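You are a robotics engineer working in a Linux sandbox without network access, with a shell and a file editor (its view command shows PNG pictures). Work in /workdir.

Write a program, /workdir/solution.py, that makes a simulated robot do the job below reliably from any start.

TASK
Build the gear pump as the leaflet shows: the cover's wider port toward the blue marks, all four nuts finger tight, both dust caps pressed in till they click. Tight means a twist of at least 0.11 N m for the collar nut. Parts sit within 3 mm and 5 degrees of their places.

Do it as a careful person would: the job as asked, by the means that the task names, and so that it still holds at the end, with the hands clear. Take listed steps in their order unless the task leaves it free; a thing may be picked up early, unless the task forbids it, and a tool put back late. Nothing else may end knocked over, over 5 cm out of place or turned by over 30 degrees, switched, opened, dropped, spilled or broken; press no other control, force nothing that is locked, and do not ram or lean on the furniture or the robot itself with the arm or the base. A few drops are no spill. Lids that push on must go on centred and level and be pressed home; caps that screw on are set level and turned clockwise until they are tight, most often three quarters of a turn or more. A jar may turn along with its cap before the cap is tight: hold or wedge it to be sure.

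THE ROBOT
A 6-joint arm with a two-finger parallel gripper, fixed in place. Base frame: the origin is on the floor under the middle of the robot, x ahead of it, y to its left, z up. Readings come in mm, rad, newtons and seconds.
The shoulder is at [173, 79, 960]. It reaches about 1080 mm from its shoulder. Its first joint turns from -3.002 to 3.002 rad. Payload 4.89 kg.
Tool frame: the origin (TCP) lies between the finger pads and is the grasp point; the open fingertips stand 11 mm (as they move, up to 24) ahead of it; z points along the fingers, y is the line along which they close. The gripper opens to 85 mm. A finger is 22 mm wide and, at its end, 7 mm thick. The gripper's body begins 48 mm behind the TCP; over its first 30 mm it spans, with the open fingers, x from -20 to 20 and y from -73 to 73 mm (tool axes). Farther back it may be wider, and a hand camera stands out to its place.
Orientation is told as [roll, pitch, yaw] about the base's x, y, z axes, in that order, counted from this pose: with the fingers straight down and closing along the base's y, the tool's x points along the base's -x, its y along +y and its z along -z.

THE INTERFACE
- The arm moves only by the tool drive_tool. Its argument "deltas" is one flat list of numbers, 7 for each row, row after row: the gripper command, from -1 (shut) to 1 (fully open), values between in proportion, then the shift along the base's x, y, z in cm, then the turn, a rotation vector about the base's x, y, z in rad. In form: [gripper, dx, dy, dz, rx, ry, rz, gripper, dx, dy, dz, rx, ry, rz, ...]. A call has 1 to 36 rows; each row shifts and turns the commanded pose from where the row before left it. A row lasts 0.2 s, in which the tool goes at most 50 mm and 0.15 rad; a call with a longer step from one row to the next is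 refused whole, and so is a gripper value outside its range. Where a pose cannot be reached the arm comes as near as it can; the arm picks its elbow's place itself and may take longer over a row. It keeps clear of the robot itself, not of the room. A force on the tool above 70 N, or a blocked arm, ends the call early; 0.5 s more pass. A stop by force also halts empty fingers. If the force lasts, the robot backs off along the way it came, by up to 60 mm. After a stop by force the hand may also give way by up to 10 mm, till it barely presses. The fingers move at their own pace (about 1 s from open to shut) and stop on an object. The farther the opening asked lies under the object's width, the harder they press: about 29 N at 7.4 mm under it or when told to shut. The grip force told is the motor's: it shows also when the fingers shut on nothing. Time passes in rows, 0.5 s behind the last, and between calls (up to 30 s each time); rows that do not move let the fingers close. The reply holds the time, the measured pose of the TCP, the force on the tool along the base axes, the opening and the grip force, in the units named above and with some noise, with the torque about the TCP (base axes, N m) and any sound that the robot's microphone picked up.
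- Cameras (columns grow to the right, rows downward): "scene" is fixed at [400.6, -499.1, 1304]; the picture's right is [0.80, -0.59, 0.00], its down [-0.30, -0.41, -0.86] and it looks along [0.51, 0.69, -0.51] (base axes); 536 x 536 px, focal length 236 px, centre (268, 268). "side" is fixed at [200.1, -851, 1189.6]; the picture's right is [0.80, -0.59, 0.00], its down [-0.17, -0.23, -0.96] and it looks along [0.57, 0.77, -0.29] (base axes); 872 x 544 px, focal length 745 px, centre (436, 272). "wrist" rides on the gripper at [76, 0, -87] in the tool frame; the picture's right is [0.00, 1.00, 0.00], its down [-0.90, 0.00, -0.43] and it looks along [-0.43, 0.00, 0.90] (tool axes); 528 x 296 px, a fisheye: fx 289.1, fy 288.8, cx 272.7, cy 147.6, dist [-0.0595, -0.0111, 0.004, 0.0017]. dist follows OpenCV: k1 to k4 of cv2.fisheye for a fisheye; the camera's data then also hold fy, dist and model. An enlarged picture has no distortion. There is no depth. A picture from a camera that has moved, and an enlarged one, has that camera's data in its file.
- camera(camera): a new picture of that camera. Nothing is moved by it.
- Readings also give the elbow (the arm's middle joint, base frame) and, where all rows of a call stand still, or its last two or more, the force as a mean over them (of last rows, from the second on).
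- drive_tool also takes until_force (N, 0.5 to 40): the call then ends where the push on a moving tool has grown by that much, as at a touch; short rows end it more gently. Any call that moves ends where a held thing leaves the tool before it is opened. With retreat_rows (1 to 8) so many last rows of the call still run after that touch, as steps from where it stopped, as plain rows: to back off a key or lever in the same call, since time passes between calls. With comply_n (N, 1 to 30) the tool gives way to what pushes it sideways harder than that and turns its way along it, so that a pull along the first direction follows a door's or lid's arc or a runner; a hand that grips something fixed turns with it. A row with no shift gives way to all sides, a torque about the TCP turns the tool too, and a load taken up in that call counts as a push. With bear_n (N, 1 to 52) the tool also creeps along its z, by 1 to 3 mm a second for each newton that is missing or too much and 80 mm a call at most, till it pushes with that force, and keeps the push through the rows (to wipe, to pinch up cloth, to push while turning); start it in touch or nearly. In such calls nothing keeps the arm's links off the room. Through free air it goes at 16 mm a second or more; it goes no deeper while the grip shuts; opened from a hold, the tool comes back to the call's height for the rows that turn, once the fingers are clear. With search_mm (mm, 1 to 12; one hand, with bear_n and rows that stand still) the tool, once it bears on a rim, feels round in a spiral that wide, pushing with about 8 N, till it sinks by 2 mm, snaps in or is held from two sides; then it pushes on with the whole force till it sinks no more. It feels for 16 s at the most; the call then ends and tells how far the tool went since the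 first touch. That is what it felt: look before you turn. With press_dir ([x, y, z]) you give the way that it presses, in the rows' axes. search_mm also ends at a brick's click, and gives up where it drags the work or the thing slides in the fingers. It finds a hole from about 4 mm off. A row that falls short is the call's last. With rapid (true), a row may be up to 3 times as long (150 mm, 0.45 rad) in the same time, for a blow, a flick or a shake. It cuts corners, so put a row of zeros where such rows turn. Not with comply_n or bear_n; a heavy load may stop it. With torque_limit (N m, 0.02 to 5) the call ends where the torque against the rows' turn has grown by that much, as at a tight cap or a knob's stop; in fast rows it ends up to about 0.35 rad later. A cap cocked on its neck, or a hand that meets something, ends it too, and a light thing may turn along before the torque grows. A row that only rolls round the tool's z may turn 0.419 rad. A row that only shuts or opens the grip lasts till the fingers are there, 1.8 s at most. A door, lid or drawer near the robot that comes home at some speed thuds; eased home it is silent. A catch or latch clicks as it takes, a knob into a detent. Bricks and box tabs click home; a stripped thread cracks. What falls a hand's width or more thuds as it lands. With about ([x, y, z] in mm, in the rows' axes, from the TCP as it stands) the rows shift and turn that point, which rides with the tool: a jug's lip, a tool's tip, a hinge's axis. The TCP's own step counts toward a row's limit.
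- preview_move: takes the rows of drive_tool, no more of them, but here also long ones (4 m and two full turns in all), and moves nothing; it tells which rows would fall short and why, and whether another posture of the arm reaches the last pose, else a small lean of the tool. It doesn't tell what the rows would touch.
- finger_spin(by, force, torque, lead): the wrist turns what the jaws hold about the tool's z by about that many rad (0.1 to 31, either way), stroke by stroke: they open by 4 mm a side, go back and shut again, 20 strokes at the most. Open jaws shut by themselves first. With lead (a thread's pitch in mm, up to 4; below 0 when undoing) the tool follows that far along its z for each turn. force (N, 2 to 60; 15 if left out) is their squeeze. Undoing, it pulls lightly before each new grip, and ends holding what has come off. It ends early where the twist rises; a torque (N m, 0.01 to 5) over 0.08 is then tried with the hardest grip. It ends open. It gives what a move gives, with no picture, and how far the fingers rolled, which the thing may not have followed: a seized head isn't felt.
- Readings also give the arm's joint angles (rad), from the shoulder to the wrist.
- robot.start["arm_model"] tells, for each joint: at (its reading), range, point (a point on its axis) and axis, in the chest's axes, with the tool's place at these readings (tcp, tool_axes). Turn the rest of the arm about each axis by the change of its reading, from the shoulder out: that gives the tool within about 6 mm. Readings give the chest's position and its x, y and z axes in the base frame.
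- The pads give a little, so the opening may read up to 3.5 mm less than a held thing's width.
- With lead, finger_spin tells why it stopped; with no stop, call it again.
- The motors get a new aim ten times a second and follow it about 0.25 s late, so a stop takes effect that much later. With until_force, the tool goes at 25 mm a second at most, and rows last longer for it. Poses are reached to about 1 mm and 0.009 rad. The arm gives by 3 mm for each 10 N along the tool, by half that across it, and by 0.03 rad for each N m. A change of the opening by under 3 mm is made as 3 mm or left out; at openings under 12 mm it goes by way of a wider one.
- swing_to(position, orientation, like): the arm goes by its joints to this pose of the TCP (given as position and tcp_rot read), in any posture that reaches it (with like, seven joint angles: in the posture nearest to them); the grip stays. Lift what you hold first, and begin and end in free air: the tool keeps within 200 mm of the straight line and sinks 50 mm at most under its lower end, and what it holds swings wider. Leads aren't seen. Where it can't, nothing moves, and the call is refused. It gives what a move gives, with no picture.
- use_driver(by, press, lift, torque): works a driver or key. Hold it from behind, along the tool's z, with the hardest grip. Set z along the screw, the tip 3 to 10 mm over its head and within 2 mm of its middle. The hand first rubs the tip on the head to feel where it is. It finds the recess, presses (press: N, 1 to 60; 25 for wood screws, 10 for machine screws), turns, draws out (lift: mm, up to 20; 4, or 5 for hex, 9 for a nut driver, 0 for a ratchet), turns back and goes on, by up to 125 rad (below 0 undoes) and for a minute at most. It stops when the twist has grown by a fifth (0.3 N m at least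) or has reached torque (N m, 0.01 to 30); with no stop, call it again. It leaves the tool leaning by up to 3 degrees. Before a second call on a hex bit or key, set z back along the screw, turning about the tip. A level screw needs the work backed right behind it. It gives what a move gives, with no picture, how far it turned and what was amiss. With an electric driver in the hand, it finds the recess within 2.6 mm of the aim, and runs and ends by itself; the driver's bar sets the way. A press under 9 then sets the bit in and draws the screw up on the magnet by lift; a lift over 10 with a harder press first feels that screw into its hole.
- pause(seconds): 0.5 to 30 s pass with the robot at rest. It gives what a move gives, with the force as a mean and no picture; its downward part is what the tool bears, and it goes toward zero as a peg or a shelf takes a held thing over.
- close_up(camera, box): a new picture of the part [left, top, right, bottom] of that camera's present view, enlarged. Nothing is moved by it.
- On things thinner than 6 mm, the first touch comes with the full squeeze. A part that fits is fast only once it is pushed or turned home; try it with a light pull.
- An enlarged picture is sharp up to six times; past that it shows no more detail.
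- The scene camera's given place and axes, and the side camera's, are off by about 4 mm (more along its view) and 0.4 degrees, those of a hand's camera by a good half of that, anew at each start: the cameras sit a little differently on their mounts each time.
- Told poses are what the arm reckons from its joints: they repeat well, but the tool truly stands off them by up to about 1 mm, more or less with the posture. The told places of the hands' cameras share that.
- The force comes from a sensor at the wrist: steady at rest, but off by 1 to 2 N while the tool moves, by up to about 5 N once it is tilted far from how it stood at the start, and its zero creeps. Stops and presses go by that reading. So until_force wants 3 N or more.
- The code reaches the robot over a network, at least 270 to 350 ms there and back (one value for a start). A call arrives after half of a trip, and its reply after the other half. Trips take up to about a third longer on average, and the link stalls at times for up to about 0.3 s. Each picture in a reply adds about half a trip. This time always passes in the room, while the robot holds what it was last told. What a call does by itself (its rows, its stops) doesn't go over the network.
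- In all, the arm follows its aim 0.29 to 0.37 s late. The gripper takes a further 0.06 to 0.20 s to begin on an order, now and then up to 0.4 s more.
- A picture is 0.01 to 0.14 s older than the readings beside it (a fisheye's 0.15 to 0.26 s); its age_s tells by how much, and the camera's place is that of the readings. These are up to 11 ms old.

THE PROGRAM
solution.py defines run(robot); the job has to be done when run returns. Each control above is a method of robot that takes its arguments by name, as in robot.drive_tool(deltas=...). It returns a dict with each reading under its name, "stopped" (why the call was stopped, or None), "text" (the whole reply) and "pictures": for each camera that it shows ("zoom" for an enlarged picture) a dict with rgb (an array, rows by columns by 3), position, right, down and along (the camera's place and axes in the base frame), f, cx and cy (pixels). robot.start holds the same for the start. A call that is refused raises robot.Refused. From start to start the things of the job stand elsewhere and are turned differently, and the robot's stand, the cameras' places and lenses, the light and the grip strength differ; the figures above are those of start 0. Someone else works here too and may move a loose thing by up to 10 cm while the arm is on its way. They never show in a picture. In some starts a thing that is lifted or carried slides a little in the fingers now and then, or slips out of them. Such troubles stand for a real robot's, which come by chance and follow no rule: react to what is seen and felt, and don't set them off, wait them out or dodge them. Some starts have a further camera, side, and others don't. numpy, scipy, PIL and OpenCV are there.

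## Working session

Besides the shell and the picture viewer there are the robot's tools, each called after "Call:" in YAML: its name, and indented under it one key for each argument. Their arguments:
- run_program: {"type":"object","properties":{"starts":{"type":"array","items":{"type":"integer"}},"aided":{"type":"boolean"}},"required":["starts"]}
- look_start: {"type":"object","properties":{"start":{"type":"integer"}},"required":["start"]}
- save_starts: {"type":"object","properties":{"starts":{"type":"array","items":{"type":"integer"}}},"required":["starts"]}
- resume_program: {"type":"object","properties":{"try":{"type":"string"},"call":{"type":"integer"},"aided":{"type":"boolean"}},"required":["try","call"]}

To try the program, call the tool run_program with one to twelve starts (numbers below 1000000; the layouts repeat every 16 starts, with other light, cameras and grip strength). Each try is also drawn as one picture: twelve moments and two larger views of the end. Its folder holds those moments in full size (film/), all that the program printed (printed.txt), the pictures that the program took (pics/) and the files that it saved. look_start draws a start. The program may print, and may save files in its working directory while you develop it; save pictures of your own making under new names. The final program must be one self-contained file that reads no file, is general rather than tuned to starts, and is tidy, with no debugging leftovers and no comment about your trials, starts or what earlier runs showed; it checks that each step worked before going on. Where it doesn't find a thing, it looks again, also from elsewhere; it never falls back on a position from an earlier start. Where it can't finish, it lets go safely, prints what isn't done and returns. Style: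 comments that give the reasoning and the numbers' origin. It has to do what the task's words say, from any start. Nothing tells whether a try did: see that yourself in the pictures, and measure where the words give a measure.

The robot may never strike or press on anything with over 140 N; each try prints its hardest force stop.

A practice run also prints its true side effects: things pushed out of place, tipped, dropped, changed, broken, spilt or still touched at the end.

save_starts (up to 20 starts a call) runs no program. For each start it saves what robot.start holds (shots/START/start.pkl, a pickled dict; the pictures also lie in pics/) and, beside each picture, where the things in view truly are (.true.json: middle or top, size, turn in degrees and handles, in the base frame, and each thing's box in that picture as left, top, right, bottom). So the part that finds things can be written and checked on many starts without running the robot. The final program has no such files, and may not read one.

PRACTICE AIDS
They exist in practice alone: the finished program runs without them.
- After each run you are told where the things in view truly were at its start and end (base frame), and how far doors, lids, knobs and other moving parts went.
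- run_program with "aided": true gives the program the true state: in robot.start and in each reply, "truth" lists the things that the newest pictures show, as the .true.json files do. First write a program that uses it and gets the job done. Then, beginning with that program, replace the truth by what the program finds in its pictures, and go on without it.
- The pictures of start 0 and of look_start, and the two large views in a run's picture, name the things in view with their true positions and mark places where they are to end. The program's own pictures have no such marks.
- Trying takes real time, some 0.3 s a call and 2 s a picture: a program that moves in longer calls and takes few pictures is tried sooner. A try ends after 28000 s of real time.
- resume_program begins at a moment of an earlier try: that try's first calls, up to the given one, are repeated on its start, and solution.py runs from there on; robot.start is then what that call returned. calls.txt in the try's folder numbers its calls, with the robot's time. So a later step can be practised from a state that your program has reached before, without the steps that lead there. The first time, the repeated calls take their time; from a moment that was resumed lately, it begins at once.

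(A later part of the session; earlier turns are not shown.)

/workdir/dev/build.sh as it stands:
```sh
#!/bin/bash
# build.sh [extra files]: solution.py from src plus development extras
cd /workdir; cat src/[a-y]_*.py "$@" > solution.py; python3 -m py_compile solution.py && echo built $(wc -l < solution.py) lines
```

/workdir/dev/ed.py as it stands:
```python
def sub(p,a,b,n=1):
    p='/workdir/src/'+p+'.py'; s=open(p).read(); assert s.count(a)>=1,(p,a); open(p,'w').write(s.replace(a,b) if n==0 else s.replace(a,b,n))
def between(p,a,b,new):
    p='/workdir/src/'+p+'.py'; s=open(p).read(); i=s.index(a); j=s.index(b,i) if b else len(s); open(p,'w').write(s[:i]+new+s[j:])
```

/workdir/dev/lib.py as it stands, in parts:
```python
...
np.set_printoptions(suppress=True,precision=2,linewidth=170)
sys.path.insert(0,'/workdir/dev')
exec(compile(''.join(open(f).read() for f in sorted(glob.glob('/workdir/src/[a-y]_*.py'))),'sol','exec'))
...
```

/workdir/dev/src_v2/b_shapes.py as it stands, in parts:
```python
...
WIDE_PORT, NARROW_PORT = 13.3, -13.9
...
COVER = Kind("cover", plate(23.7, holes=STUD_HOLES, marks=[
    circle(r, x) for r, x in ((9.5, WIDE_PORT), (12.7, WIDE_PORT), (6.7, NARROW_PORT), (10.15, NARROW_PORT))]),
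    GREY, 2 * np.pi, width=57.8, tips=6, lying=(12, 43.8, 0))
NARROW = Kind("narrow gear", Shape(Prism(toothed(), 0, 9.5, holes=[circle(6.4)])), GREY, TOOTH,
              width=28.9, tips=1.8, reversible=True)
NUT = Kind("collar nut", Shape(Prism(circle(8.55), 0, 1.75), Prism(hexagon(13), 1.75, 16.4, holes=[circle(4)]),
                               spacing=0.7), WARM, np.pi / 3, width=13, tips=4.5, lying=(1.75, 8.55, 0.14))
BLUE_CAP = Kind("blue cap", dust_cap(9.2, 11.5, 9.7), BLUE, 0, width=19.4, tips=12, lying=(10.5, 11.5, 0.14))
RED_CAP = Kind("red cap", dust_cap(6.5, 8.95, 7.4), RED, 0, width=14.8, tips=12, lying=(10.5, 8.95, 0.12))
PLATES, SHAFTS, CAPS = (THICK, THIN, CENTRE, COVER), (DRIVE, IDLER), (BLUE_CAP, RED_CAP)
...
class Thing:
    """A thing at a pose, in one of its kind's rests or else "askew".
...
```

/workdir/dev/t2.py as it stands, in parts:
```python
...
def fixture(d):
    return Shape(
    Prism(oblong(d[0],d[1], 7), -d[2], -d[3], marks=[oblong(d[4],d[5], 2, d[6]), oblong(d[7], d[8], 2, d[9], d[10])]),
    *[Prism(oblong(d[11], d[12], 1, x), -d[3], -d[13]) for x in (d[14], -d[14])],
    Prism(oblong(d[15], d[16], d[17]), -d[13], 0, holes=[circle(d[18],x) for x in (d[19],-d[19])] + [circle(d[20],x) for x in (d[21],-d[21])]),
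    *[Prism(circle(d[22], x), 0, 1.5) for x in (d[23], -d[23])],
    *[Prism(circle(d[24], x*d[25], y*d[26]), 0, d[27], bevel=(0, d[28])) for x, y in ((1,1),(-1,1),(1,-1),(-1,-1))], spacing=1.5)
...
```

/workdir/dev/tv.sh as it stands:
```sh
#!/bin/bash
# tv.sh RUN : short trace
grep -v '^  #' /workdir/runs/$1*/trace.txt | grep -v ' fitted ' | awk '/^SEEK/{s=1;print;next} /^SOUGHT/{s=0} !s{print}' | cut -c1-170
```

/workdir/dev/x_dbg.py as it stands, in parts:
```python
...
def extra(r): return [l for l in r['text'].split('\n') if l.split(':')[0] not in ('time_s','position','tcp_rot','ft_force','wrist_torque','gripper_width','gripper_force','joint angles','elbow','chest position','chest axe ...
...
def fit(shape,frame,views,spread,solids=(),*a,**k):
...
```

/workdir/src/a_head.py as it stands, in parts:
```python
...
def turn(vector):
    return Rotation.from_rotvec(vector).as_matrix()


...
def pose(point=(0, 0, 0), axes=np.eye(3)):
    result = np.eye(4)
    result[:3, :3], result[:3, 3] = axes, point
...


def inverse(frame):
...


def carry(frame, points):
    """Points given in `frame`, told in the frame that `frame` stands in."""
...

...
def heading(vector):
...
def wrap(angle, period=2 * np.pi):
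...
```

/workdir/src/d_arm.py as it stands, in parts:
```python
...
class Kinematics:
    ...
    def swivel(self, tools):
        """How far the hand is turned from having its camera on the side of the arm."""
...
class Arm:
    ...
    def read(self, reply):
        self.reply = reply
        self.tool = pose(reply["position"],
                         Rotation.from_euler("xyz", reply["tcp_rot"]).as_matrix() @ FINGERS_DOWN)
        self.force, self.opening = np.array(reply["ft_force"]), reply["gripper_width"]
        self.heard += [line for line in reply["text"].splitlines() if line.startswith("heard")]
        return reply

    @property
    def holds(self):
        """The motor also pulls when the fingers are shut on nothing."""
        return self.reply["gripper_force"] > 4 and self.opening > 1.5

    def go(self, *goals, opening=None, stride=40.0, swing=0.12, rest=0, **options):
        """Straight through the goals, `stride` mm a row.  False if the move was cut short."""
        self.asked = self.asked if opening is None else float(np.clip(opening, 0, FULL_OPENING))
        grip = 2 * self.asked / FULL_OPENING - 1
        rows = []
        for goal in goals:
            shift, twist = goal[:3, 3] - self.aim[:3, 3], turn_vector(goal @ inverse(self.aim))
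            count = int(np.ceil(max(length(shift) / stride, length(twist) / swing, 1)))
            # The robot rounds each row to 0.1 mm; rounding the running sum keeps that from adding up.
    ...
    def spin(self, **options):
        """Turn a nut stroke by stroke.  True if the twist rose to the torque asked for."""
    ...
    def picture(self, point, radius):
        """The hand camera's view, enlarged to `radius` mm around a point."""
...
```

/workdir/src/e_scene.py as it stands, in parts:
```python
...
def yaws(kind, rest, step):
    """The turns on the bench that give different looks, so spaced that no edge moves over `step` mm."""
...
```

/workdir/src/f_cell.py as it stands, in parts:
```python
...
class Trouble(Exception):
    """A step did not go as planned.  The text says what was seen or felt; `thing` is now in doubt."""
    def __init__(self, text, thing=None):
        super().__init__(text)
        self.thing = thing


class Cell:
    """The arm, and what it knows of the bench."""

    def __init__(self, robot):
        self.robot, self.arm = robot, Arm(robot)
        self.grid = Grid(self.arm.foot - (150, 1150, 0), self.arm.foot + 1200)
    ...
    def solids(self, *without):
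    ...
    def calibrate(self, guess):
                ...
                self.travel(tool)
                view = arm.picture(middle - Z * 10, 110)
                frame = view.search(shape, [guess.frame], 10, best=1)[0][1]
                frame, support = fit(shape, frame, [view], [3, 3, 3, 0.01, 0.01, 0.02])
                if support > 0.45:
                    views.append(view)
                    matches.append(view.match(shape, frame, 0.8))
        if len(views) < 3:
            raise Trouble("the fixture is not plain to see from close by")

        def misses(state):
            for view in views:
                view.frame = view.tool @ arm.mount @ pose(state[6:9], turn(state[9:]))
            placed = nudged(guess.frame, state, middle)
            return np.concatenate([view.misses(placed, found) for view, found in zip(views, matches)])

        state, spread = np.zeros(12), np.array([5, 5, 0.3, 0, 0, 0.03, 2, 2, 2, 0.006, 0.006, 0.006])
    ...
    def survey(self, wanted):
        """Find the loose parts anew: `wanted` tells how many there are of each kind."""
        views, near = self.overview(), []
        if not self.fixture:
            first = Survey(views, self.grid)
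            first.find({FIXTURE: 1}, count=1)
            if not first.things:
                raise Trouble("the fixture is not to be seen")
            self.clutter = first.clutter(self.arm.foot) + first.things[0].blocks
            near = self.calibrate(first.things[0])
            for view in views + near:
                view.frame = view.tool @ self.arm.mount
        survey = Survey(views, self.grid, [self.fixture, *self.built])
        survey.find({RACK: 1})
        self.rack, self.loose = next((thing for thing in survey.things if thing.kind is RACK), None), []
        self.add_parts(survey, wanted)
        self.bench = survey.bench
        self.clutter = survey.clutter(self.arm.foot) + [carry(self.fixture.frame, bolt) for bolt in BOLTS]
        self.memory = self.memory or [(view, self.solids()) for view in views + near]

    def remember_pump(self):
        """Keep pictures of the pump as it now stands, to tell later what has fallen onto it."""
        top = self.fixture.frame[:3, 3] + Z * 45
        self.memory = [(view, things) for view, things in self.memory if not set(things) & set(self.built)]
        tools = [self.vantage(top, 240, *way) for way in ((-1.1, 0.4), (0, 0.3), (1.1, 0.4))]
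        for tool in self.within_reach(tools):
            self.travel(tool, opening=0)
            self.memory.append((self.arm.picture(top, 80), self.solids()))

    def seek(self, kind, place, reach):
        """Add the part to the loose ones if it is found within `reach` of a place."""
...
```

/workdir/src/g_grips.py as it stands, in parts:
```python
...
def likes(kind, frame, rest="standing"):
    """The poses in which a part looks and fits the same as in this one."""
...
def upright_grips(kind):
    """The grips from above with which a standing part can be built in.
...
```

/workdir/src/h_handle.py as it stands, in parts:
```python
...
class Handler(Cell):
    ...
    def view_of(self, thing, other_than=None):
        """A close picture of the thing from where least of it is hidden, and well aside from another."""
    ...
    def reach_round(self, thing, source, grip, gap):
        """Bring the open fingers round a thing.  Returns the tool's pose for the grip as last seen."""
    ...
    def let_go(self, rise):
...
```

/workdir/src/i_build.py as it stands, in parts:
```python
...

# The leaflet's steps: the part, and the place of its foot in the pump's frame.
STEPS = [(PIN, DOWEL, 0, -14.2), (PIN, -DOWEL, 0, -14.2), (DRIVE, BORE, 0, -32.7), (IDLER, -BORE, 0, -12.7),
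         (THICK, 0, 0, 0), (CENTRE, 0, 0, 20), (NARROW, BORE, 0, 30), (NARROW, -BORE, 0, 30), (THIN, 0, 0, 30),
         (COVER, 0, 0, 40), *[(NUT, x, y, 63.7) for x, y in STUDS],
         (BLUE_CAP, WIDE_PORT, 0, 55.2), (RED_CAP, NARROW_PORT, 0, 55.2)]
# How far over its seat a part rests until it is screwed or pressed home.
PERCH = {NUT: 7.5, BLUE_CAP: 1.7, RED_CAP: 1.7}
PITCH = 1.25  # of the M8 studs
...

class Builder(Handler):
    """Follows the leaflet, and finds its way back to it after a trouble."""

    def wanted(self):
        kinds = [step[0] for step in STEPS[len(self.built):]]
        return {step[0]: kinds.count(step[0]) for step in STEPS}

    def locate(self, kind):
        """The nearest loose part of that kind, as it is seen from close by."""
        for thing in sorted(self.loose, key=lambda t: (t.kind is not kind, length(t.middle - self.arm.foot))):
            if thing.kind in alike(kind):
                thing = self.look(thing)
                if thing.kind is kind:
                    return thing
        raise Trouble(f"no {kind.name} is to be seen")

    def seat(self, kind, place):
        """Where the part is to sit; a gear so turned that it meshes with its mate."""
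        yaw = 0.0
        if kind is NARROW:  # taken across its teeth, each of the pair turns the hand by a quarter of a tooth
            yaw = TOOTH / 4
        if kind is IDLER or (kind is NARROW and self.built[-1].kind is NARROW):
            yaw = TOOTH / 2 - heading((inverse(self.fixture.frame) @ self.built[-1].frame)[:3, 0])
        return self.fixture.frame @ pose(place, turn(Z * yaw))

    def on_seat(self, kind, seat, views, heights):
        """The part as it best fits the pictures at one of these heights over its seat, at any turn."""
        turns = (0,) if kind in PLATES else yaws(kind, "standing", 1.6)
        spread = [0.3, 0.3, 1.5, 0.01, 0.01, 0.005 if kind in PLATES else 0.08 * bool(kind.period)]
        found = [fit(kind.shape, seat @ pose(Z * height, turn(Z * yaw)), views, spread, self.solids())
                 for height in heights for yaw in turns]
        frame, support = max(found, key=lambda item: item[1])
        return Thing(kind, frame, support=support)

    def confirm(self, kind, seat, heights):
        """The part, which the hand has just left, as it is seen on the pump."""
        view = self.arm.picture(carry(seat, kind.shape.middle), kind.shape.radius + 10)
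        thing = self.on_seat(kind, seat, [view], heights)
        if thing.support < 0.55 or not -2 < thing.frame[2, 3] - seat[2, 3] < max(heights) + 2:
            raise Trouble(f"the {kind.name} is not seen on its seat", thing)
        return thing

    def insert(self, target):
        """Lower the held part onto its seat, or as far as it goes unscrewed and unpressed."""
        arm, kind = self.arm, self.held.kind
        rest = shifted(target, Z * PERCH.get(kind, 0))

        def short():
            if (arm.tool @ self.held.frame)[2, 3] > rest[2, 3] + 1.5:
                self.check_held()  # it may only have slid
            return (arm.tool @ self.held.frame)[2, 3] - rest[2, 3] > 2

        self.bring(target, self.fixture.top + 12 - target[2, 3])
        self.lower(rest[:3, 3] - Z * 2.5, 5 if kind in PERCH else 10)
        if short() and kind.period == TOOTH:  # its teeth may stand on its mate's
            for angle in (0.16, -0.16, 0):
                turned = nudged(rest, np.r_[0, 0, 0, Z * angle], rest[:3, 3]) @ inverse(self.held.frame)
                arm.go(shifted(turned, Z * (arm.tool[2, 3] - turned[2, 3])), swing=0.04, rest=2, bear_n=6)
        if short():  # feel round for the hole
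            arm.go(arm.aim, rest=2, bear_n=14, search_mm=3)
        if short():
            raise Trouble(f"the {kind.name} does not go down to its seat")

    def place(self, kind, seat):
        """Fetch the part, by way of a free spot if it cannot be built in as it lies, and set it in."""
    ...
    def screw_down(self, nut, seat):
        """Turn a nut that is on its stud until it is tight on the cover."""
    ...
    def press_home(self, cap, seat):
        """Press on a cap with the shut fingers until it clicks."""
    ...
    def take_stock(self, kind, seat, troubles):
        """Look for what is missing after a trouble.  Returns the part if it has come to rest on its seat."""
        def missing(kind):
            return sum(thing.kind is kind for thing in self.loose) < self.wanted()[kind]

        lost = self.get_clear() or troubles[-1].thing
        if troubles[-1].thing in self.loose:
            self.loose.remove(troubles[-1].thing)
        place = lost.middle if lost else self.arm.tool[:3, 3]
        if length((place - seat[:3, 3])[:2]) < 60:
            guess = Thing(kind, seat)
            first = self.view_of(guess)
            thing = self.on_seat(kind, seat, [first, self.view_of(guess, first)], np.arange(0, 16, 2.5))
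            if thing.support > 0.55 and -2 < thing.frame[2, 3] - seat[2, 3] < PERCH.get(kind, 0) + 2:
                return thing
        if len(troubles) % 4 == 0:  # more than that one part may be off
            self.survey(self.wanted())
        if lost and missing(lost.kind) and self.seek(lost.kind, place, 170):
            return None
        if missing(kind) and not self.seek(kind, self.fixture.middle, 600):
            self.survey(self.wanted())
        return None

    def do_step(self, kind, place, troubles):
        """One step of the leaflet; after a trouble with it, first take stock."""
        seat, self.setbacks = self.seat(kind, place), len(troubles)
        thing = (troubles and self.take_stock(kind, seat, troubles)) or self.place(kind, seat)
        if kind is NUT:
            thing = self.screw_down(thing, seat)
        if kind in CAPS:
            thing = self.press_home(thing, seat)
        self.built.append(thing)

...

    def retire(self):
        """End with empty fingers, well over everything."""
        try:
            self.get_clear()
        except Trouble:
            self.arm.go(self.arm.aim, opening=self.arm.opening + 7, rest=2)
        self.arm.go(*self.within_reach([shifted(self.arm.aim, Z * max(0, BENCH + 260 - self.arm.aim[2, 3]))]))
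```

```bash
cd /workdir && cp -r src dev/src_v3 && cat dev/ed.py && cat > /tmp/e1.py <<'EOF'
import sys; sys.path.insert(0,'/workdir/dev')
from ed import *
sub('f_cell','''        self.thing = thing


class Cell:''','''        self.thing = thing


class Missing(Trouble):
    """A part is nowhere to be seen."""


class Cell:''')
sub('f_cell','''        """Keep pictures of the pump as it now stands, to tell later what has fallen onto it."""''',
'''        """Keep and return pictures of the pump as it now stands, to tell later what has fallen onto it."""''')
sub('f_cell','''            self.memory.append((self.arm.picture(top, 80), self.solids()))
''','''            self.memory.append((self.arm.picture(top, 80), self.solids()))
        return [view for view, _ in self.memory[-len(tools):]]
''')
sub('i_build','''# The leaflet's steps: the part, and the place of its foot in the pump's frame.''',
'''# The leaflet's steps: the part, and the place of its foot in the pump's frame (a cap's in the cover's).''')
sub('i_build','''         (BLUE_CAP, WIDE_PORT, 0, 55.2), (RED_CAP, NARROW_PORT, 0, 55.2)]''','''         (BLUE_CAP, WIDE_PORT, 0, 15.2), (RED_CAP, NARROW_PORT, 0, 15.2)]''')
sub('i_build','''        raise Trouble(f"no {kind.name} is to be seen")''','''        raise Missing(f"no {kind.name} is to be seen")''')
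sub('i_build','''        yaw = 0.0
        if kind is NARROW:''','''        yaw = 0.0
        if kind in CAPS:
            return self.cover.frame @ pose(place)
        if kind is NARROW:''')
sub('i_build','''    def wanted(self):
''','''    @property
    def cover(self):
        return next(thing for thing in self.built if thing.kind is COVER)

    def wanted(self):
''')
between('i_build','''    def on_seat(self''','''    def insert(self''','''    def on_seat(self, kind, seat, views, heights):
        """The part as it best fits the pictures at one of these heights over its seat, at any turn."""
        turns = (0,) if kind in PLATES else yaws(kind, "standing", 1.6)
        spread = [0.3, 0.3, 1.5, 0.01, 0.01, 0.005 if kind in PLATES else 0.08 * bool(kind.period)]
        found = [fit(kind.shape, seat @ pose(Z * height, turn(Z * yaw)), views, spread, self.solids())
                 for height in heights for yaw in turns]
        frame, support = max(found, key=lambda item: item[1])
        return Thing(kind, frame, support=support)

    def confirm(self, kind, seat, heights):
        """The part, which the hand has just left, as it is seen on the pump."""
        views = [self.arm.picture(carry(seat, kind.shape.middle), kind.shape.radius + 10)]
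        thing = self.on_seat(kind, seat, views, heights)
        if not sits(thing, seat, max(heights)):  # a single picture may take a shift for a rise
            thing = self.on_seat(kind, seat, views + [self.view_of(Thing(kind, seat), views[0])], heights)
        if not sits(thing, seat, max(heights)):
            raise Trouble(f"the {kind.name} is not seen on its seat", thing)
        return thing

''')
sub('i_build','''            if thing.support > 0.55 and -2 < thing.frame[2, 3] - seat[2, 3] < PERCH.get(kind, 0) + 2:
''','''            if sits(thing, seat, PERCH.get(kind, 0)):
''')
sub('i_build','''class Builder(Handler):''','''def sits(thing, seat, rise):
    """Whether the thing is seen on its seat or up to `rise` over it, to within 2 mm."""
    return thing.support > 0.55 and -2 < thing.frame[2, 3] - seat[2, 3] < rise + 2


class Builder(Handler):''')
between('i_build','''    def do_step(self''','''    def retire(self''','''    def prepare(self, kind):
        """Look the pump over whenever its top has changed."""
        if self.built and self.built[-1].kind in PLATES:
            self.remember_pump()
        if kind is BLUE_CAP:  # the ports go with the cover, which has 0.7 mm of play on the studs
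            self.cover.frame = fit(COVER.shape, self.seat(COVER, 40 * Z), self.remember_pump(),
                                   [0.7, 0.7, 0, 0, 0, 0.01], self.solids(self.cover))[0]

    def do_step(self, kind, place, troubles):
        """One step of the leaflet; after a trouble with it, first take stock."""
        self.setbacks = len(troubles)
        if not troubles:
            self.prepare(kind)
        seat = self.seat(kind, place)
        thing = (troubles and self.take_stock(kind, seat, troubles)) or self.place(kind, seat)
        if kind is NUT:
            thing = self.screw_down(thing, seat)
        if kind in CAPS:
            thing = self.press_home(thing, seat)
        self.built.append(thing)

    def persist(self, job, name):
        """Try a job until it is done, telling it its troubles so far.  Four vain searches are enough."""
        troubles = []
        while len(troubles) < 14 and sum(isinstance(trouble, Missing) for trouble in troubles) < 4:
            try:
                return job(troubles)
            # A picture that shows too little may also leave a fit with nothing to work on.
            except (Trouble, self.robot.Refused, ValueError, IndexError, cv2.error) as error:
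                troubles.append(error if isinstance(error, Trouble) else Trouble(repr(error)))
                print(f"Trouble with the {name}: {troubles[-1]}.")
        raise troubles[-1]

    def build(self):
        self.persist(lambda _: self.survey(self.wanted()), "first survey")
        for kind, *place in STEPS:
            self.persist(functools.partial(self.do_step, kind, place), kind.name)

''')
sub('f_cell','''raise Trouble("the fixture is not to be seen")''','''raise Missing("the fixture is not to be seen")''')
sub('f_cell','''raise Trouble("the fixture is not plain to see from close by")''','''raise Missing("the fixture is not plain to see from close by")''')
EOF
python3 /tmp/e1.py && sed -n '/def retire/,$p' src/i_build.py
```

```text
def sub(p,a,b,n=1):
    p='/workdir/src/'+p+'.py'; s=open(p).read(); assert s.count(a)>=1,(p,a); open(p,'w').write(s.replace(a,b) if n==0 else s.replace(a,b,n))
def between(p,a,b,new):
    p='/workdir/src/'+p+'.py'; s=open(p).read(); i=s.index(a); j=s.index(b,i) if b else len(s); open(p,'w').write(s[:i]+new+s[j:])
    def retire(self):
        """End with empty fingers, well over everything."""
        try:
            self.get_clear()
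        except Trouble:
            self.arm.go(self.arm.aim, opening=self.arm.opening + 7, rest=2)
        self.arm.go(*self.within_reach([shifted(self.arm.aim, Z * max(0, BENCH + 260 - self.arm.aim[2, 3]))]))
```

```bash
cd /workdir && cat > dev/e10.py <<'EOF'
_prep=Builder.prepare
def _prep2(self,kind):
    if kind is BLUE_CAP:
        for nut,(_,*place) in zip(self.built[10:14],STEPS[10:14]):
            seat=self.seat(NUT,place); grip=upright_grips(NUT)[0]; out=[]
            for tq in (0.11,0.2):
                y0=heading((inverse(seat)@nut.frame)[:3,0])
                frames=likes(NUT,seat@pose(axes=turn(Z*y0)))
                source=min(frames,key=lambda f:abs(self.arm.kinematics.swivel(f@grip.frame)))
                self.reach_round(nut,source,grip,4)
                ok=self.arm.spin(by=2,lead=PITCH,torque=tq); txt=[l for l in extra(self.arm.reply) if 'rolled' in l]
                self.let_go(35); old=self.built; self.built=[t for t in old if t is not nut]
                nut2=self.confirm(NUT,seat,(0,)); self.built=old; nut.frame=nut2.frame
                out.append((tq,ok,txt[0][15:],'nut turned %.2f'%wrap(heading((inverse(seat)@nut.frame)[:3,0])-y0,np.pi/3)))
            print(' recheck',out)
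    _prep(self,kind)
    if kind is BLUE_CAP: print(' cover',(inverse(self.fixture.frame)@self.cover.frame)[:3,3].round(2))
Builder.prepare=_prep2
EOF
dev/build.sh dev/x_dbg.py dev/e9.py dev/e10.py
```

```text
built 2070 lines
```

Call:
run_program:
  starts: [83,84,85,87]

```text
start 83: the program ran to its end; ended at 1890 s after 498 calls; force stops 0; side effects: none; picture: runs/023_start83/film.png
truly, at the start (base frame, mm): dowel pin middle [761.0, 117.0, 775.0], turned -20.0 degrees; dowel pin middle [800.0, 103.0, 775.0], turned -20.0 degrees; drive gear middle [357.0, 432.0, 779.0], turned -136.0 degrees; idler gear middle [716.0, 133.0, 795.0], turned -20.0 degrees; thick gear housing middle [448.0, 522.0, 750.0], turned -76.0 degrees; centre plate middle [179.0, 650.0, 745.0], turned -170.0 degrees; narrow gear middle [606.0, 272.0, 745.0], turned 5.0 degrees; narrow gear middle [394.0, 214.0, 745.0], turned -57.0 degrees; thin gear housing middle [456.0, 285.0, 745.0], turned 101.0 degrees; pump cover middle [432.0, 741.0, 752.0], turned -83.0 degrees; collar nut middle [326.0, 369.0, 748.0], turned -173.0 degrees; collar nut middle [628.0, 100.0, 748.0], turned -68.0 degrees; collar nut middle [872.0, 221.0, 748.0], turned 51.0 degrees; collar nut middle [530.0, 181.0, 748.0], turned -22.0 degrees; inlet dust cap middle [667.0, 43.0, 751.0], turned -131.0 degrees; outlet dust cap middle [754.0, 255.0, 749.0], turned -110.0 degrees
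truly, at the end (base frame, mm): dowel pin middle [491.0, 401.0, 802.0], turned 18.0 degrees; dowel pin middle [542.0, 350.0, 803.0], turned 17.0 degrees; drive gear middle [507.0, 384.0, 793.0], turned -45.0 degrees; idler gear middle [525.0, 366.0, 803.0], turned -64.0 degrees; thick gear housing middle [516.0, 375.0, 796.0], turned 135.0 degrees; centre plate middle [516.0, 376.0, 811.0], turned 135.0 degrees; narrow gear middle [526.0, 366.0, 821.0], turned 108.0 degrees; narrow gear middle [507.0, 384.0, 821.0], turned 72.0 degrees; thin gear housing middle [517.0, 375.0, 821.0], turned -45.0 degrees; pump cover middle [516.0, 376.0, 838.0], turned -45.0 degrees; collar nut middle [478.0, 385.0, 858.0], turned -153.0 degrees; collar nut middle [506.0, 413.0, 858.0], turned -40.0 degrees; collar nut middle [526.0, 337.0, 858.0], turned 82.0 degrees; collar nut middle [554.0, 365.0, 858.0], turned 26.0 degrees; inlet dust cap middle [507.0, 385.0, 854.0], turned 176.0 degrees; outlet dust cap middle [526.0, 366.0, 854.0], turned -135.0 degrees
 recheck [(0.11, True, ' 0.0', 'nut turned -0.01'), (0.2, True, ' 0.0', 'nut turned -0.14')]
 recheck [(0.11, True, ' 0.0', 'nut turned -0.02'), (0.2, True, ' 0.14', 'nut turned -0.23')]
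 recheck [(0.11, True, ' 0.017', 'nut turned -0.08'), (0.2, True, ' 0.0', 'nut turned -0.09')]
 recheck [(0.11, True, ' 0.0', 'nut turned -0.08'), (0.2, True, ' 0.0', 'nut turned -0.10')]
 cover [ 0.22 -0.34 40.  ]
Trouble with the blue cap: a move ended early: stopped in row 15: the held thing left the tool; the commanded pose is now the measured one.
BUILT
0.1/0.91 -0.2/0.85 0.3/0.78 0.5/0.84 0.1/0.91 -0.7/0.86 0.1/0.87 -1.0/0.86 0.2/0.94 0.0/0.83 -0.2/0.98 0.1/0.98 -0.2/0.93 -0.3/0.97 41.3/0.82 40.3/0.86 cpu 138

start 84: the program ran to its end; ended at 2322 s after 669 calls; force stops 0; side effects: none; picture: runs/023_start84/film.png
truly, at the start (base frame, mm): dowel pin middle [819.0, -459.0, 775.0], turned -79.0 degrees; dowel pin middle [827.0, -500.0, 775.0], turned -79.0 degrees; drive gear middle [921.0, -16.0, 779.0], turned -67.0 degrees; idler gear middle [810.0, -412.0, 795.0], turned -79.0 degrees; thick gear housing middle [664.0, 25.0, 750.0], turned 13.0 degrees; centre plate middle [814.0, 302.0, 745.0], turned 155.0 degrees; narrow gear middle [937.0, -147.0, 745.0], turned -24.0 degrees; narrow gear middle [920.0, -384.0, 745.0], turned 26.0 degrees; thin gear housing middle [625.0, -245.0, 745.0], turned 95.0 degrees; pump cover middle [899.0, 111.0, 752.0], turned 87.0 degrees; collar nut middle [745.0, -45.0, 748.0], turned 161.0 degrees; collar nut middle [713.0, -500.0, 748.0], turned -67.0 degrees; collar nut middle [809.0, -263.0, 748.0], turned 148.0 degrees; collar nut middle [888.0, -190.0, 748.0], turned 6.0 degrees; inlet dust cap middle [698.0, -202.0, 751.0], turned -119.0 degrees; outlet dust cap middle [847.0, -227.0, 749.0], turned 73.0 degrees
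truly, at the end (base frame, mm): dowel pin middle [830.0, -64.0, 802.0], turned -45.0 degrees; dowel pin middle [830.0, -136.0, 803.0], turned -45.0 degrees; drive gear middle [830.0, -87.0, 794.0], turned -162.0 degrees; idler gear middle [830.0, -113.0, 804.0], turned -143.0 degrees; thick gear housing middle [830.0, -100.0, 796.0], turned -90.0 degrees; centre plate middle [830.0, -100.0, 811.0], turned 90.0 degrees; narrow gear middle [830.0, -87.0, 821.0], turned 63.0 degrees; narrow gear middle [830.0, -113.0, 821.0], turned -12.0 degrees; thin gear housing middle [831.0, -100.0, 821.0], turned 90.0 degrees; pump cover middle [831.0, -100.0, 838.0], turned -90.0 degrees; collar nut middle [810.0, -66.0, 858.0], turned 48.0 degrees; collar nut middle [850.0, -66.0, 858.0], turned -132.0 degrees; collar nut middle [850.0, -134.0, 858.0], turned 49.0 degrees; collar nut middle [810.0, -134.0, 858.0], turned -71.0 degrees; inlet dust cap middle [831.0, -87.0, 854.0], turned 166.0 degrees; outlet dust cap middle [831.0, -114.0, 854.0], turned 128.0 degrees
Trouble with the narrow gear: the narrow gear is not where it was.
Trouble with the cover: a move ended early: stopped in row 17: the held thing left the tool; the commanded pose is now the measured one.
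 recheck [(0.11, True, ' 0.0', 'nut turned -0.04'), (0.2, True, ' 0.017', 'nut turned -0.08')]
 recheck [(0.11, True, ' 0.017', 'nut turned -0.07'), (0.2, True, ' 0.017', 'nut turned -0.06')]
 recheck [(0.11, True, ' 0.017', 'nut turned -0.01'), (0.2, True, ' 0.017', 'nut turned -0.05')]
 recheck [(0.11, True, ' 0.017', 'nut turned -0.03'), (0.2, True, ' 0.017', 'nut turned -0.05')]
 cover [ 0.25 -0.33 40.  ]
Trouble with the red cap: the red cap did not come up: stopped in row 6: the held thing left the tool; the commanded pose is now the measured one.
Trouble with the red cap: a move ended early: stopped in row 12: the held thing left the tool; the commanded pose is now the measured one.
BUILT
0.0/0.88 -0.1/0.89 -0.0/0.82 0.2/0.81 -0.3/0.89 -0.7/0.90 0.2/0.90 0.2/0.88 -0.1/0.93 0.0/0.81 -0.1/0.97 -0.2/0.96 -0.3/0.98 -0.2/0.99 41.7/0.86 40.6/0.88 cpu 248

start 85: the program ran to its end; ended at 2086 s after 565 calls; force stops 0; side effects: none; picture: runs/023_start85/film.png
truly, at the start (base frame, mm): dowel pin middle [706.0, -364.0, 775.0], turned -106.0 degrees; dowel pin middle [694.0, -404.0, 775.0], turned -106.0 degrees; drive gear middle [736.0, -185.0, 754.0], turned -80.0 degrees; idler gear middle [720.0, -318.0, 795.0], turned -106.0 degrees; thick gear housing middle [583.0, -79.0, 750.0], turned 93.0 degrees; centre plate middle [660.0, 122.0, 745.0], turned -13.0 degrees; narrow gear middle [612.0, -229.0, 745.0], turned -90.0 degrees; narrow gear middle [757.0, -198.0, 745.0], turned 178.0 degrees; thin gear housing middle [812.0, 122.0, 745.0], turned 153.0 degrees; pump cover middle [728.0, 313.0, 752.0], turned 1.0 degrees; collar nut middle [707.0, -203.0, 748.0], turned 103.0 degrees; collar nut middle [658.0, -132.0, 748.0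], turned -156.0 degrees; collar nut middle [799.0, -427.0, 748.0], turned -132.0 degrees; collar nut middle [664.0, -461.0, 748.0], turned -48.0 degrees; inlet dust cap middle [744.0, -490.0, 751.0], turned 90.0 degrees; outlet dust cap middle [649.0, -176.0, 749.0], turned -76.0 degrees
truly, at the end (base frame, mm): dowel pin middle [730.0, -14.0, 803.0], turned -74.0 degrees; dowel pin middle [730.0, -86.0, 802.0], turned -73.0 degrees; drive gear middle [730.0, -37.0, 793.0], turned -53.0 degrees; idler gear middle [730.0, -63.0, 803.0], turned 180.0 degrees; thick gear housing middle [730.0, -51.0, 796.0], turned 90.0 degrees; centre plate middle [730.0, -50.0, 811.0], turned 90.0 degrees; narrow gear middle [730.0, -38.0, 821.0], turned 28.0 degrees; narrow gear middle [730.0, -63.0, 821.0], turned 100.0 degrees; thin gear housing middle [730.0, -50.0, 821.0], turned 90.0 degrees; pump cover middle [731.0, -50.0, 838.0], turned -90.0 degrees; collar nut middle [750.0, -84.0, 858.0], turned -20.0 degrees; collar nut middle [710.0, -16.0, 858.0], turned 98.0 degrees; collar nut middle [710.0, -84.0, 858.0], turned 154.0 degrees; collar nut middle [750.0, -16.0, 858.0], turned -146.0 degrees; inlet dust cap middle [731.0, -37.0, 854.0], turned 29.0 degrees; outlet dust cap middle [731.0, -64.0, 854.0], turned 90.0 degrees
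Trouble with the centre plate: the centre plate is not where it was.
Trouble with the cover: a move ended early: stopped in row 13: the held thing left the tool; the commanded pose is now the measured one.
 recheck [(0.11, True, ' 0.0', 'nut turned -0.06'), (0.2, True, ' 0.0', 'nut turned -0.19')]
 recheck [(0.11, True, ' 0.0', 'nut turned -0.06'), (0.2, True, ' 0.122', 'nut turned -0.20')]
 recheck [(0.11, True, ' 0.0', 'nut turned -0.08'), (0.2, True, ' 0.0', 'nut turned -0.04')]
 recheck [(0.11, True, ' 0.017', 'nut turned -0.09'), (0.2, True, ' 0.0', 'nut turned -0.07')]
 cover [ 0.04 -0.69 40.  ]
BUILT
-0.2/0.93 0.5/0.89 -0.1/0.87 -0.2/0.87 0.1/0.92 -0.4/0.89 -0.1/0.93 -0.2/0.91 0.2/0.95 0.0/0.84 -0.1/0.99 -0.4/1.00 -0.2/1.00 -0.1/0.99 40.4/0.93 39.7/0.97 cpu 168

start 87: the program ran to its end; ended at 5108 s after 1781 calls; force stops 0; side effects: none; picture: runs/023_start87/film.png
truly, at the start (base frame, mm): dowel pin middle [827.0, -437.0, 775.0], turned -83.0 degrees; dowel pin middle [832.0, -478.0, 775.0], turned -83.0 degrees; drive gear middle [740.0, -150.0, 779.0], turned 43.0 degrees; idler gear middle [821.0, -389.0, 795.0], turned -83.0 degrees; thick gear housing middle [748.0, 48.0, 750.0], turned -77.0 degrees; centre plate middle [911.0, 334.0, 745.0], turned -124.0 degrees; narrow gear middle [813.0, -186.0, 745.0], turned -49.0 degrees; narrow gear middle [974.0, -215.0, 745.0], turned 103.0 degrees; thin gear housing middle [908.0, 194.0, 745.0], turned -29.0 degrees; pump cover middle [977.0, 38.0, 752.0], turned -35.0 degrees; collar nut middle [828.0, 11.0, 748.0], turned 42.0 degrees; collar nut middle [977.0, -291.0, 748.0], turned -24.0 degrees; collar nut middle [698.0, -391.0, 748.0], turned -169.0 degrees;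 collar nut middle [743.0, -253.0, 748.0], turned 33.0 degrees; inlet dust cap middle [823.0, -110.0, 751.0], turned 0.0 degrees; outlet dust cap middle [729.0, -458.0, 749.0], turned -47.0 degrees
truly, at the end (base frame, mm): dowel pin middle [930.0, -64.0, 802.0], turned -65.0 degrees; dowel pin middle [930.0, -136.0, 803.0], turned -61.0 degrees; drive gear middle [930.0, -87.0, 793.0], turned 156.0 degrees; idler gear middle [930.0, -113.0, 803.0], turned -142.0 degrees; thick gear housing middle [930.0, -100.0, 796.0], turned -90.0 degrees; centre plate middle [930.0, -100.0, 811.0], turned 90.0 degrees; narrow gear middle [930.0, -87.0, 821.0], turned 64.0 degrees; narrow gear middle [930.0, -113.0, 821.0], turned -117.0 degrees; thin gear housing middle [930.0, -100.0, 821.0], turned -90.0 degrees; pump cover middle [930.0, -100.0, 838.0], turned -90.0 degrees; collar nut middle [781.0, 348.0, 748.0], turned -125.0 degrees; collar nut middle [886.0, -273.0, 748.0], turned -25.0 degrees; collar nut middle [806.0, 134.0, 748.0], turned 160.0 degrees; collar nut middle [910.0, -66.0, 858.0], turned -7.0 degrees; inlet dust cap middle [823.0, -110.0, 751.0], turned 0.0 degrees; outlet dust cap middle [729.0, -458.0, 749.0], turned -47.0 degrees
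Trouble with the narrow gear: the fingers closed to 20.7 mm, not on the narrow gear.
  push narrow gear False
Trouble with the narrow gear: the collar nut is not where it was.
  push narrow gear False
Trouble with the narrow gear: the hand finds no way to take the narrow gear.
  push narrow gear False
Trouble with the narrow gear: the hand finds no way to take the narrow gear.
 survey 2 missing []
  push narrow gear False
Trouble with the narrow gear: the hand finds no way to take the narrow gear.
Trouble with the thin housing: the thin housing did not come up: stopped in row 4: the held thing left the tool; the commanded pose is now the measured one.
Trouble with the collar nut: the collar nut does not come to stand where it can be taken.
Trouble with the collar nut: the collar nut does not come to stand where it can be taken.
Trouble with the collar nut: the collar nut did not come up: stopped in row 6: the held thing left the tool; the commanded pose is now the measured one.
Trouble with the collar nut: the fingers closed to 16.8 mm, not on the collar nut.
 survey 3 missing []
Trouble with the collar nut: the collar nut does not come to stand where it can be taken.
  push collar nut True
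Trouble with the collar nut: the collar nut does not come to stand where it can be taken.
  push collar nut True
Trouble with the collar nut: the collar nut does not come to stand where it can be taken.
Trouble with the collar nut: the collar nut does not come to stand where it can be taken.
 survey 4 missing []
Trouble with the collar nut: the collar nut does not come to stand where it can be taken.
Trouble with the collar nut: the collar nut does not come to stand where it can be taken.
  push collar nut True
  push collar nut True
Trouble with the collar nut: a move ended early: stopped in row 12: the held thing left the tool; the commanded pose is now the measured one.
Trouble with the collar nut: the fingers closed to 6.5 mm, not on the collar nut.
 survey 5 missing []
Trouble with the collar nut: the fingers closed to 6.8 mm, not on the collar nut.
Trouble with the collar nut: the collar nut does not come to stand where it can be taken.
STOPPED the collar nut does not come to stand where it can be taken 11
0.1/0.90 0.6/0.86 0.1/0.83 1.0/0.82 0.1/0.91 -0.2/0.91 -0.7/0.91 -0.4/0.86 0.0/0.95 -0.6/0.73 0.0/0.99 cpu 864
```

```bash
cd /workdir; dev/tv.sh 023_start87 | awk '/^STEP 6/{s=1} s{print}' | head -120
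```

```text
STEP 6 narrow gear
 fit35 look narrow gear standing s 0.89 like 0.88 at [ 813.3 -185.8  744.6] d [-0.8  0.8  0. ]
 plan narrow gear 0.8s ('cost 1.4 gap 5.0 w 28.9 z', [0.06, 0.0, -1.0], 'swivel 0.00 1.83', 'to', [930.0, -87.0, 816.0])
 fit36 reach_round narrow gear s 0.91 d(tool) [-0.57 -0.07  0.02] r [ 0  0 -4]
 fit37 check_held narrow gear s 0.89 d(tool) [0.04 0.2  0.43] r [ 0 -6 -1]
 fit38 on_seat narrow gear s 0.91 d [-0.1  0.2 -0.7] r [ -1  -2 618]
STEP 7 narrow gear
 fit39 look narrow gear standing s 0.95 like 1.00 at [ 974.2 -214.7  744.7] d [-0.7  1.5 -0. ]
 plan narrow gear 1.6s None
 plan narrow gear 2.6s None
 plan_any narrow gear 1.1s ('cost 6.6 gap 2.0 w 28.8 z', [0.48, 0.29, -0.83])
 fit40 reach_round narrow gear s 0.91 d(tool) [-0.32  0.17  0.16] r [2 0 3]
TROUBLE the fingers closed to 20.7 mm, not on the narrow gear
STEP 7 narrow gear
SEEK narrow gear [ 974.15 -214.69  744.69] 170
SOUGHT0 20s ('standing', [976.0, -213.0, 745.0], 'z', [0.0, 0.0, 1.0], 0.65)
 fit41 look narrow gear standing s 0.96 like 1.00 at [ 976.8 -212.2  744.7] d [0.4 0.8 0. ]
 plan narrow gear 1.2s None
 plan narrow gear 1.5s None
 plan_any narrow gear 1.2s None
 plan_push narrow gear 1.3s None
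 plan collar nut 0.2s ('cost 0.7 gap 5.0 w 13.0 z', [0.3, 0.0, -0.96], 'swivel 0.35 0.00', 'to', [780.0, 248.0, 740.0])
 fit42 reach_round collar nut s 0.00 d(tool) [-0.04 -0.11  0.01] r [0 0 0]
TROUBLE the collar nut is not where it was
STEP 7 narrow gear
SEEK collar nut [ 974.71 -291.32  748.15] 170
SOUGHT1 19s ('standing', [885.0, -272.0, 748.0], 'z', [0.0, 0.0, 1.0], 0.68)
 fit43 look narrow gear standing s 0.96 like 1.00 at [ 976.9 -212.2  744.7] d [ 0.1 -0.  -0. ]
 plan narrow gear 1.7s None
 plan narrow gear 2.1s None
 plan_any narrow gear 1.5s None
 plan_push narrow gear 1.6s None
TROUBLE the hand finds no way to take the narrow gear
STEP 7 narrow gear
SEEK narrow gear [ 976.89 -212.17  744.67] 170
SOUGHT2 24s ('standing', [976.0, -213.0, 745.0], 'z', [0.0, 0.0, 1.0], 0.6)
 fit44 look narrow gear standing s 0.96 like 1.00 at [ 976.8 -212.1  744.6] d [ 1.2  0.8 -0. ]
 plan narrow gear 1.2s None
 plan narrow gear 1.4s None
 plan_any narrow gear 1.2s None
 plan_push narrow gear 1.3s None
TROUBLE the hand finds no way to take the narrow gear
STEP 7 narrow gear
SURVEY
SURVEYED missing []
 fit45 look narrow gear standing s 0.96 like 1.00 at [ 976.9 -212.1  744.6] d [0.5 1.  0. ]
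 plan narrow gear 1.6s None
 plan narrow gear 2.3s None
 plan_push narrow gear 2.0s None
TROUBLE the hand finds no way to take the narrow gear
STEP 7 narrow gear
SEEK narrow gear [ 976.9  -212.06  744.62] 170
SOUGHT3 23s ('standing', [976.0, -213.0, 745.0], 'z', [0.0, 0.0, 1.0], 0.64)
 fit46 look narrow gear standing s 0.95 like 1.00 at [ 976.8 -212.4  744.6] d [ 0.7  0.6 -0. ]
 plan narrow gear 1.7s None
 plan narrow gear 1.8s ('cost 1.8 gap 5.0 w 28.9 z', [0.7, 0.0, -0.71], 'swivel 1.38 0.53', 'to', [792.0, 320.0, 740.0])
 fit47 reach_round narrow gear s 0.89 d(tool) [-0.26  0.28  0.2 ] r [-8  0 -8]
 fit48 check_held narrow gear s 0.89 d(tool) [ 0.01  0.16 -0.4 ] r [0 2 3]
 fit49 look narrow gear standing s 0.90 like 0.89 at [791.9 320.1 744.7] d [-0.2  0.1 -0. ]
 plan narrow gear 0.4s ('cost 0.5 gap 5.0 w 28.9 z', [0.0, 0.0, -1.0], 'swivel -1.36 1.86', 'to', [930.0, -113.0, 816.0])
 fit50 reach_round narrow gear s 0.88 d(tool) [-0.55  0.15 -0.03] r [0 0 3]
 fit51 check_held narrow gear s 0.87 d(tool) [0.03 0.2  0.01] r [ 0 -3  2]
 fit52 on_seat narrow gear s 0.86 d [-0.1 -0.2 -0.4] r [ -1  -1 618]
STEP 8 thin housing
 fit53 look thick housing standing s 0.63 like 1.00 at [901.8 194.  749.5] d [-6.1 -0.7 -0.1]
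 fit54 look thin housing standing s 0.97 like 1.00 at [907.3 195.  744.8] d [-0.5  0.3  0.2]
 fit55 look centre plate standing s 0.00 like 0.00 at [907.4 195.  744.8] d [-0.5  0.3  0.1]
 fit56 look cover standing s 0.61 like 1.00 at [903.9 191.  751.4] d [-3.9 -3.7 -0.1]
 plan thin housing 0.0s ('cost 0.0 gap 5.0 w 57.8 z', [0.0, 0.0, -1.0], 'swivel -0.73 -1.46', 'to', [930.0, -100.0, 816.0])
 fit57 reach_round thin housing s 0.98 d(tool) [-0.31 -0.15 -0.12] r [0 0 0]
TROUBLE the thin housing did not come up: stopped in row 4: the held thing left the tool; the commanded pose is now the measured one
STEP 8 thin housing
SEEK thin housing [907.5  194.94 769.14] 170
SOUGHT4 19s ('standing', [907.0, 194.0, 745.0], 'z', [0.0, 0.0, 1.0], 0.76)
 fit58 look thick housing standing s 0.62 like 1.00 at [904.8 192.1 750. ] d [-2.  -1.8 -0. ]
 fit59 look thin housing standing s 0.98 like 1.00 at [907.5 195.1 745.2] d [0.6 1.2 0. ]
 fit60 look centre plate standing s 0.00 like 0.00 at [907.5 195.1 745.1] d [0.7 1.2 0. ]
 fit61 look cover standing s 0.62 like 1.00 at [901. 197. 752.] d [-5.8  3.1 -0. ]
 plan thin housing 0.1s ('cost 0.0 gap 5.0 w 57.8 z', [0.0, 0.0, -1.0], 'swivel -0.74 -1.46', 'to', [930.0, -100.0, 816.0])
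 fit62 reach_round thin housing s 0.98 d(tool) [-0.18 -0.2  -0.06] r [ 0  0 -1]
 fit63 check_held thin housing s 0.98 d(tool) [-0.11  0.28  0.06] r [0 0 3]
 fit64 on_seat thin housing s 0.95 d [-0.2  0.2  0. ] r [ 1 -2 -2]
STEP 9 cover
 fit65 look thick housing standing s 0.62 like 0.94 at [979.6  39.  749.9] d [3.1 0.9 0.1]
 fit66 look thin housing standing s 0.34 like 0.36 at [986.5  37.6 744.9] d [10.  -0.6  0. ]
 fit67 look centre plate standing s 0.00 like 0.00 at [986.4  37.  744.9] d [ 9.8 -1.1  0. ]
 fit68 look cover standing s 0.82 like 1.00 at [977.4  38.8 751.7] d [0.8 0.7 0. ]
 plan cover 0.2s ('cost 0.9 gap 5.0 w 57.8 z', [-0.06, 0.0, -1.0], 'swivel -0.64 -1.47', 'to', [930.0, -100.0, 826.0])
 fit69 reach_round cover s 0.78 d(tool) [-0.62  0.02  0.27] r [ 1  0 23]
 fit70 check_held cover s 0.80 d(tool) [ 0.63  0.31 -0.29] r [  1 -18   3]
 fit71 check_held cover s 0.72 d(tool) [ 0.34  0.21 -2.5 ] r [  1 -13   4]
 fit72 check_held cover s 0.44 d(tool) [-0.35 -0.15 -1.94] r [0 3 1]
 fit73 check_held cover s 0.10 d(tool) [-0.03 -0.05 -0.53] r [ 0 -3 -1]
 fit74 check_held cover s 0.05 d(tool) [ 0.03 -0.01 -0.55] r [ 0  1 -1]
 fit75 on_seat cover s 0.73 d [ 0.1 -0.4 -0.6] r [ 2  0 -3]
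STEP 10 collar nut
 fit76 look collar nut standing s 0.99 like 1.00 at [ 743.3 -252.6  748.2] d [ 1.  -0.8 -0. ]
 plan collar nut 0.1s ('cost 0.0 gap 5.0 w 13.0 z', [0.0, 0.0, -1.0], 'swivel 0.39 -0.45', 'to', [910.0, -66.0, 850.0])
 fit77 reach_round collar nut s 0.96 d(tool) [ 0.16 -0.06  0.  ] r [ 0  0 -5]
 fit78 check_held collar nut s 0.93 d(tool) [-0.08  0.12 -0.37] r [ 0 -8  0]
 fit79 on_seat collar nut s 0.96 d [ 0.2 -0.1  7. ] r [ -3   2 378]
 fit80 reach_round collar nut s 0.96 d(tool) [0.17 0.21 0.04] r [0 0 2]
 fit81 on_seat collar nut s 0.99 d [-0.1  0.   0. ] r [ -1   1 931]
STEP 11 collar nut
 fit82 look collar nut standing s 1.00 like 1.00 at [ 698.4 -390.8  748.1] d [-0.2 -1.5 -0. ]
 plan collar nut 0.1s None
 plan collar nut 0.1s ('cost 0.1 gap 5.0 w 13.0 z', [0.0, 0.0, -1.0], 'swivel 0.21 0.00', 'to', [780.0, -220.0, 740.0])
 fit83 reach_round collar nut s 0.98 d(tool) [ 0.18 -0.03  0.02] r [0 0 2]
 fit84 check_held collar nut s 0.99 d(tool) [-0.11  0.15 -0.51] r [ 0 -8  0]
 fit85 look collar nut standing s 0.98 like 1.00 at [ 780.6 -219.8  748.2] d [ 0.5  0.2 -0. ]
 plan collar nut 0.1s None
 plan collar nut 0.1s ('cost 0.1 gap 5.0 w 13.0 z', [0.0, 0.0, -1.0], 'swivel -0.01 0.00', 'to', [782.0, 104.0, 740.0])
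 fit86 reach_round collar nut s 0.99 d(tool) [0.19 0.06 0.02] r [0 0 0]
 fit87 check_held collar nut s 0.98 d(tool) [-0.05  0.16 -0.17] r [ 0 -7  0]
 fit88 look collar nut standing s 0.98 like 1.00 at [781.8 104.3 748.2] d [-0.3  0.3 -0. ]
 plan collar nut 0.1s None
 plan collar nut 0.1s ('cost 0.1 gap 5.0 w 13.0 z', [0.0, 0.0, -1.0], 'swivel -0.01 -0.00', 'to', [798.0, 200.0, 740.0])
 fit89 reach_round collar nut s 0.97 d(tool) [-0.33 -0.28  0.  ] r [0 0 1]
 fit90 check_held collar nut s 0.99 d(tool) [-0.05  0.16 -0.01] r [ 0 -8  0]
 fit91 look collar nut standing s 1.00 like 1.00 at [798.  200.1 748.2] d [-0.1  0.1 -0. ]
```

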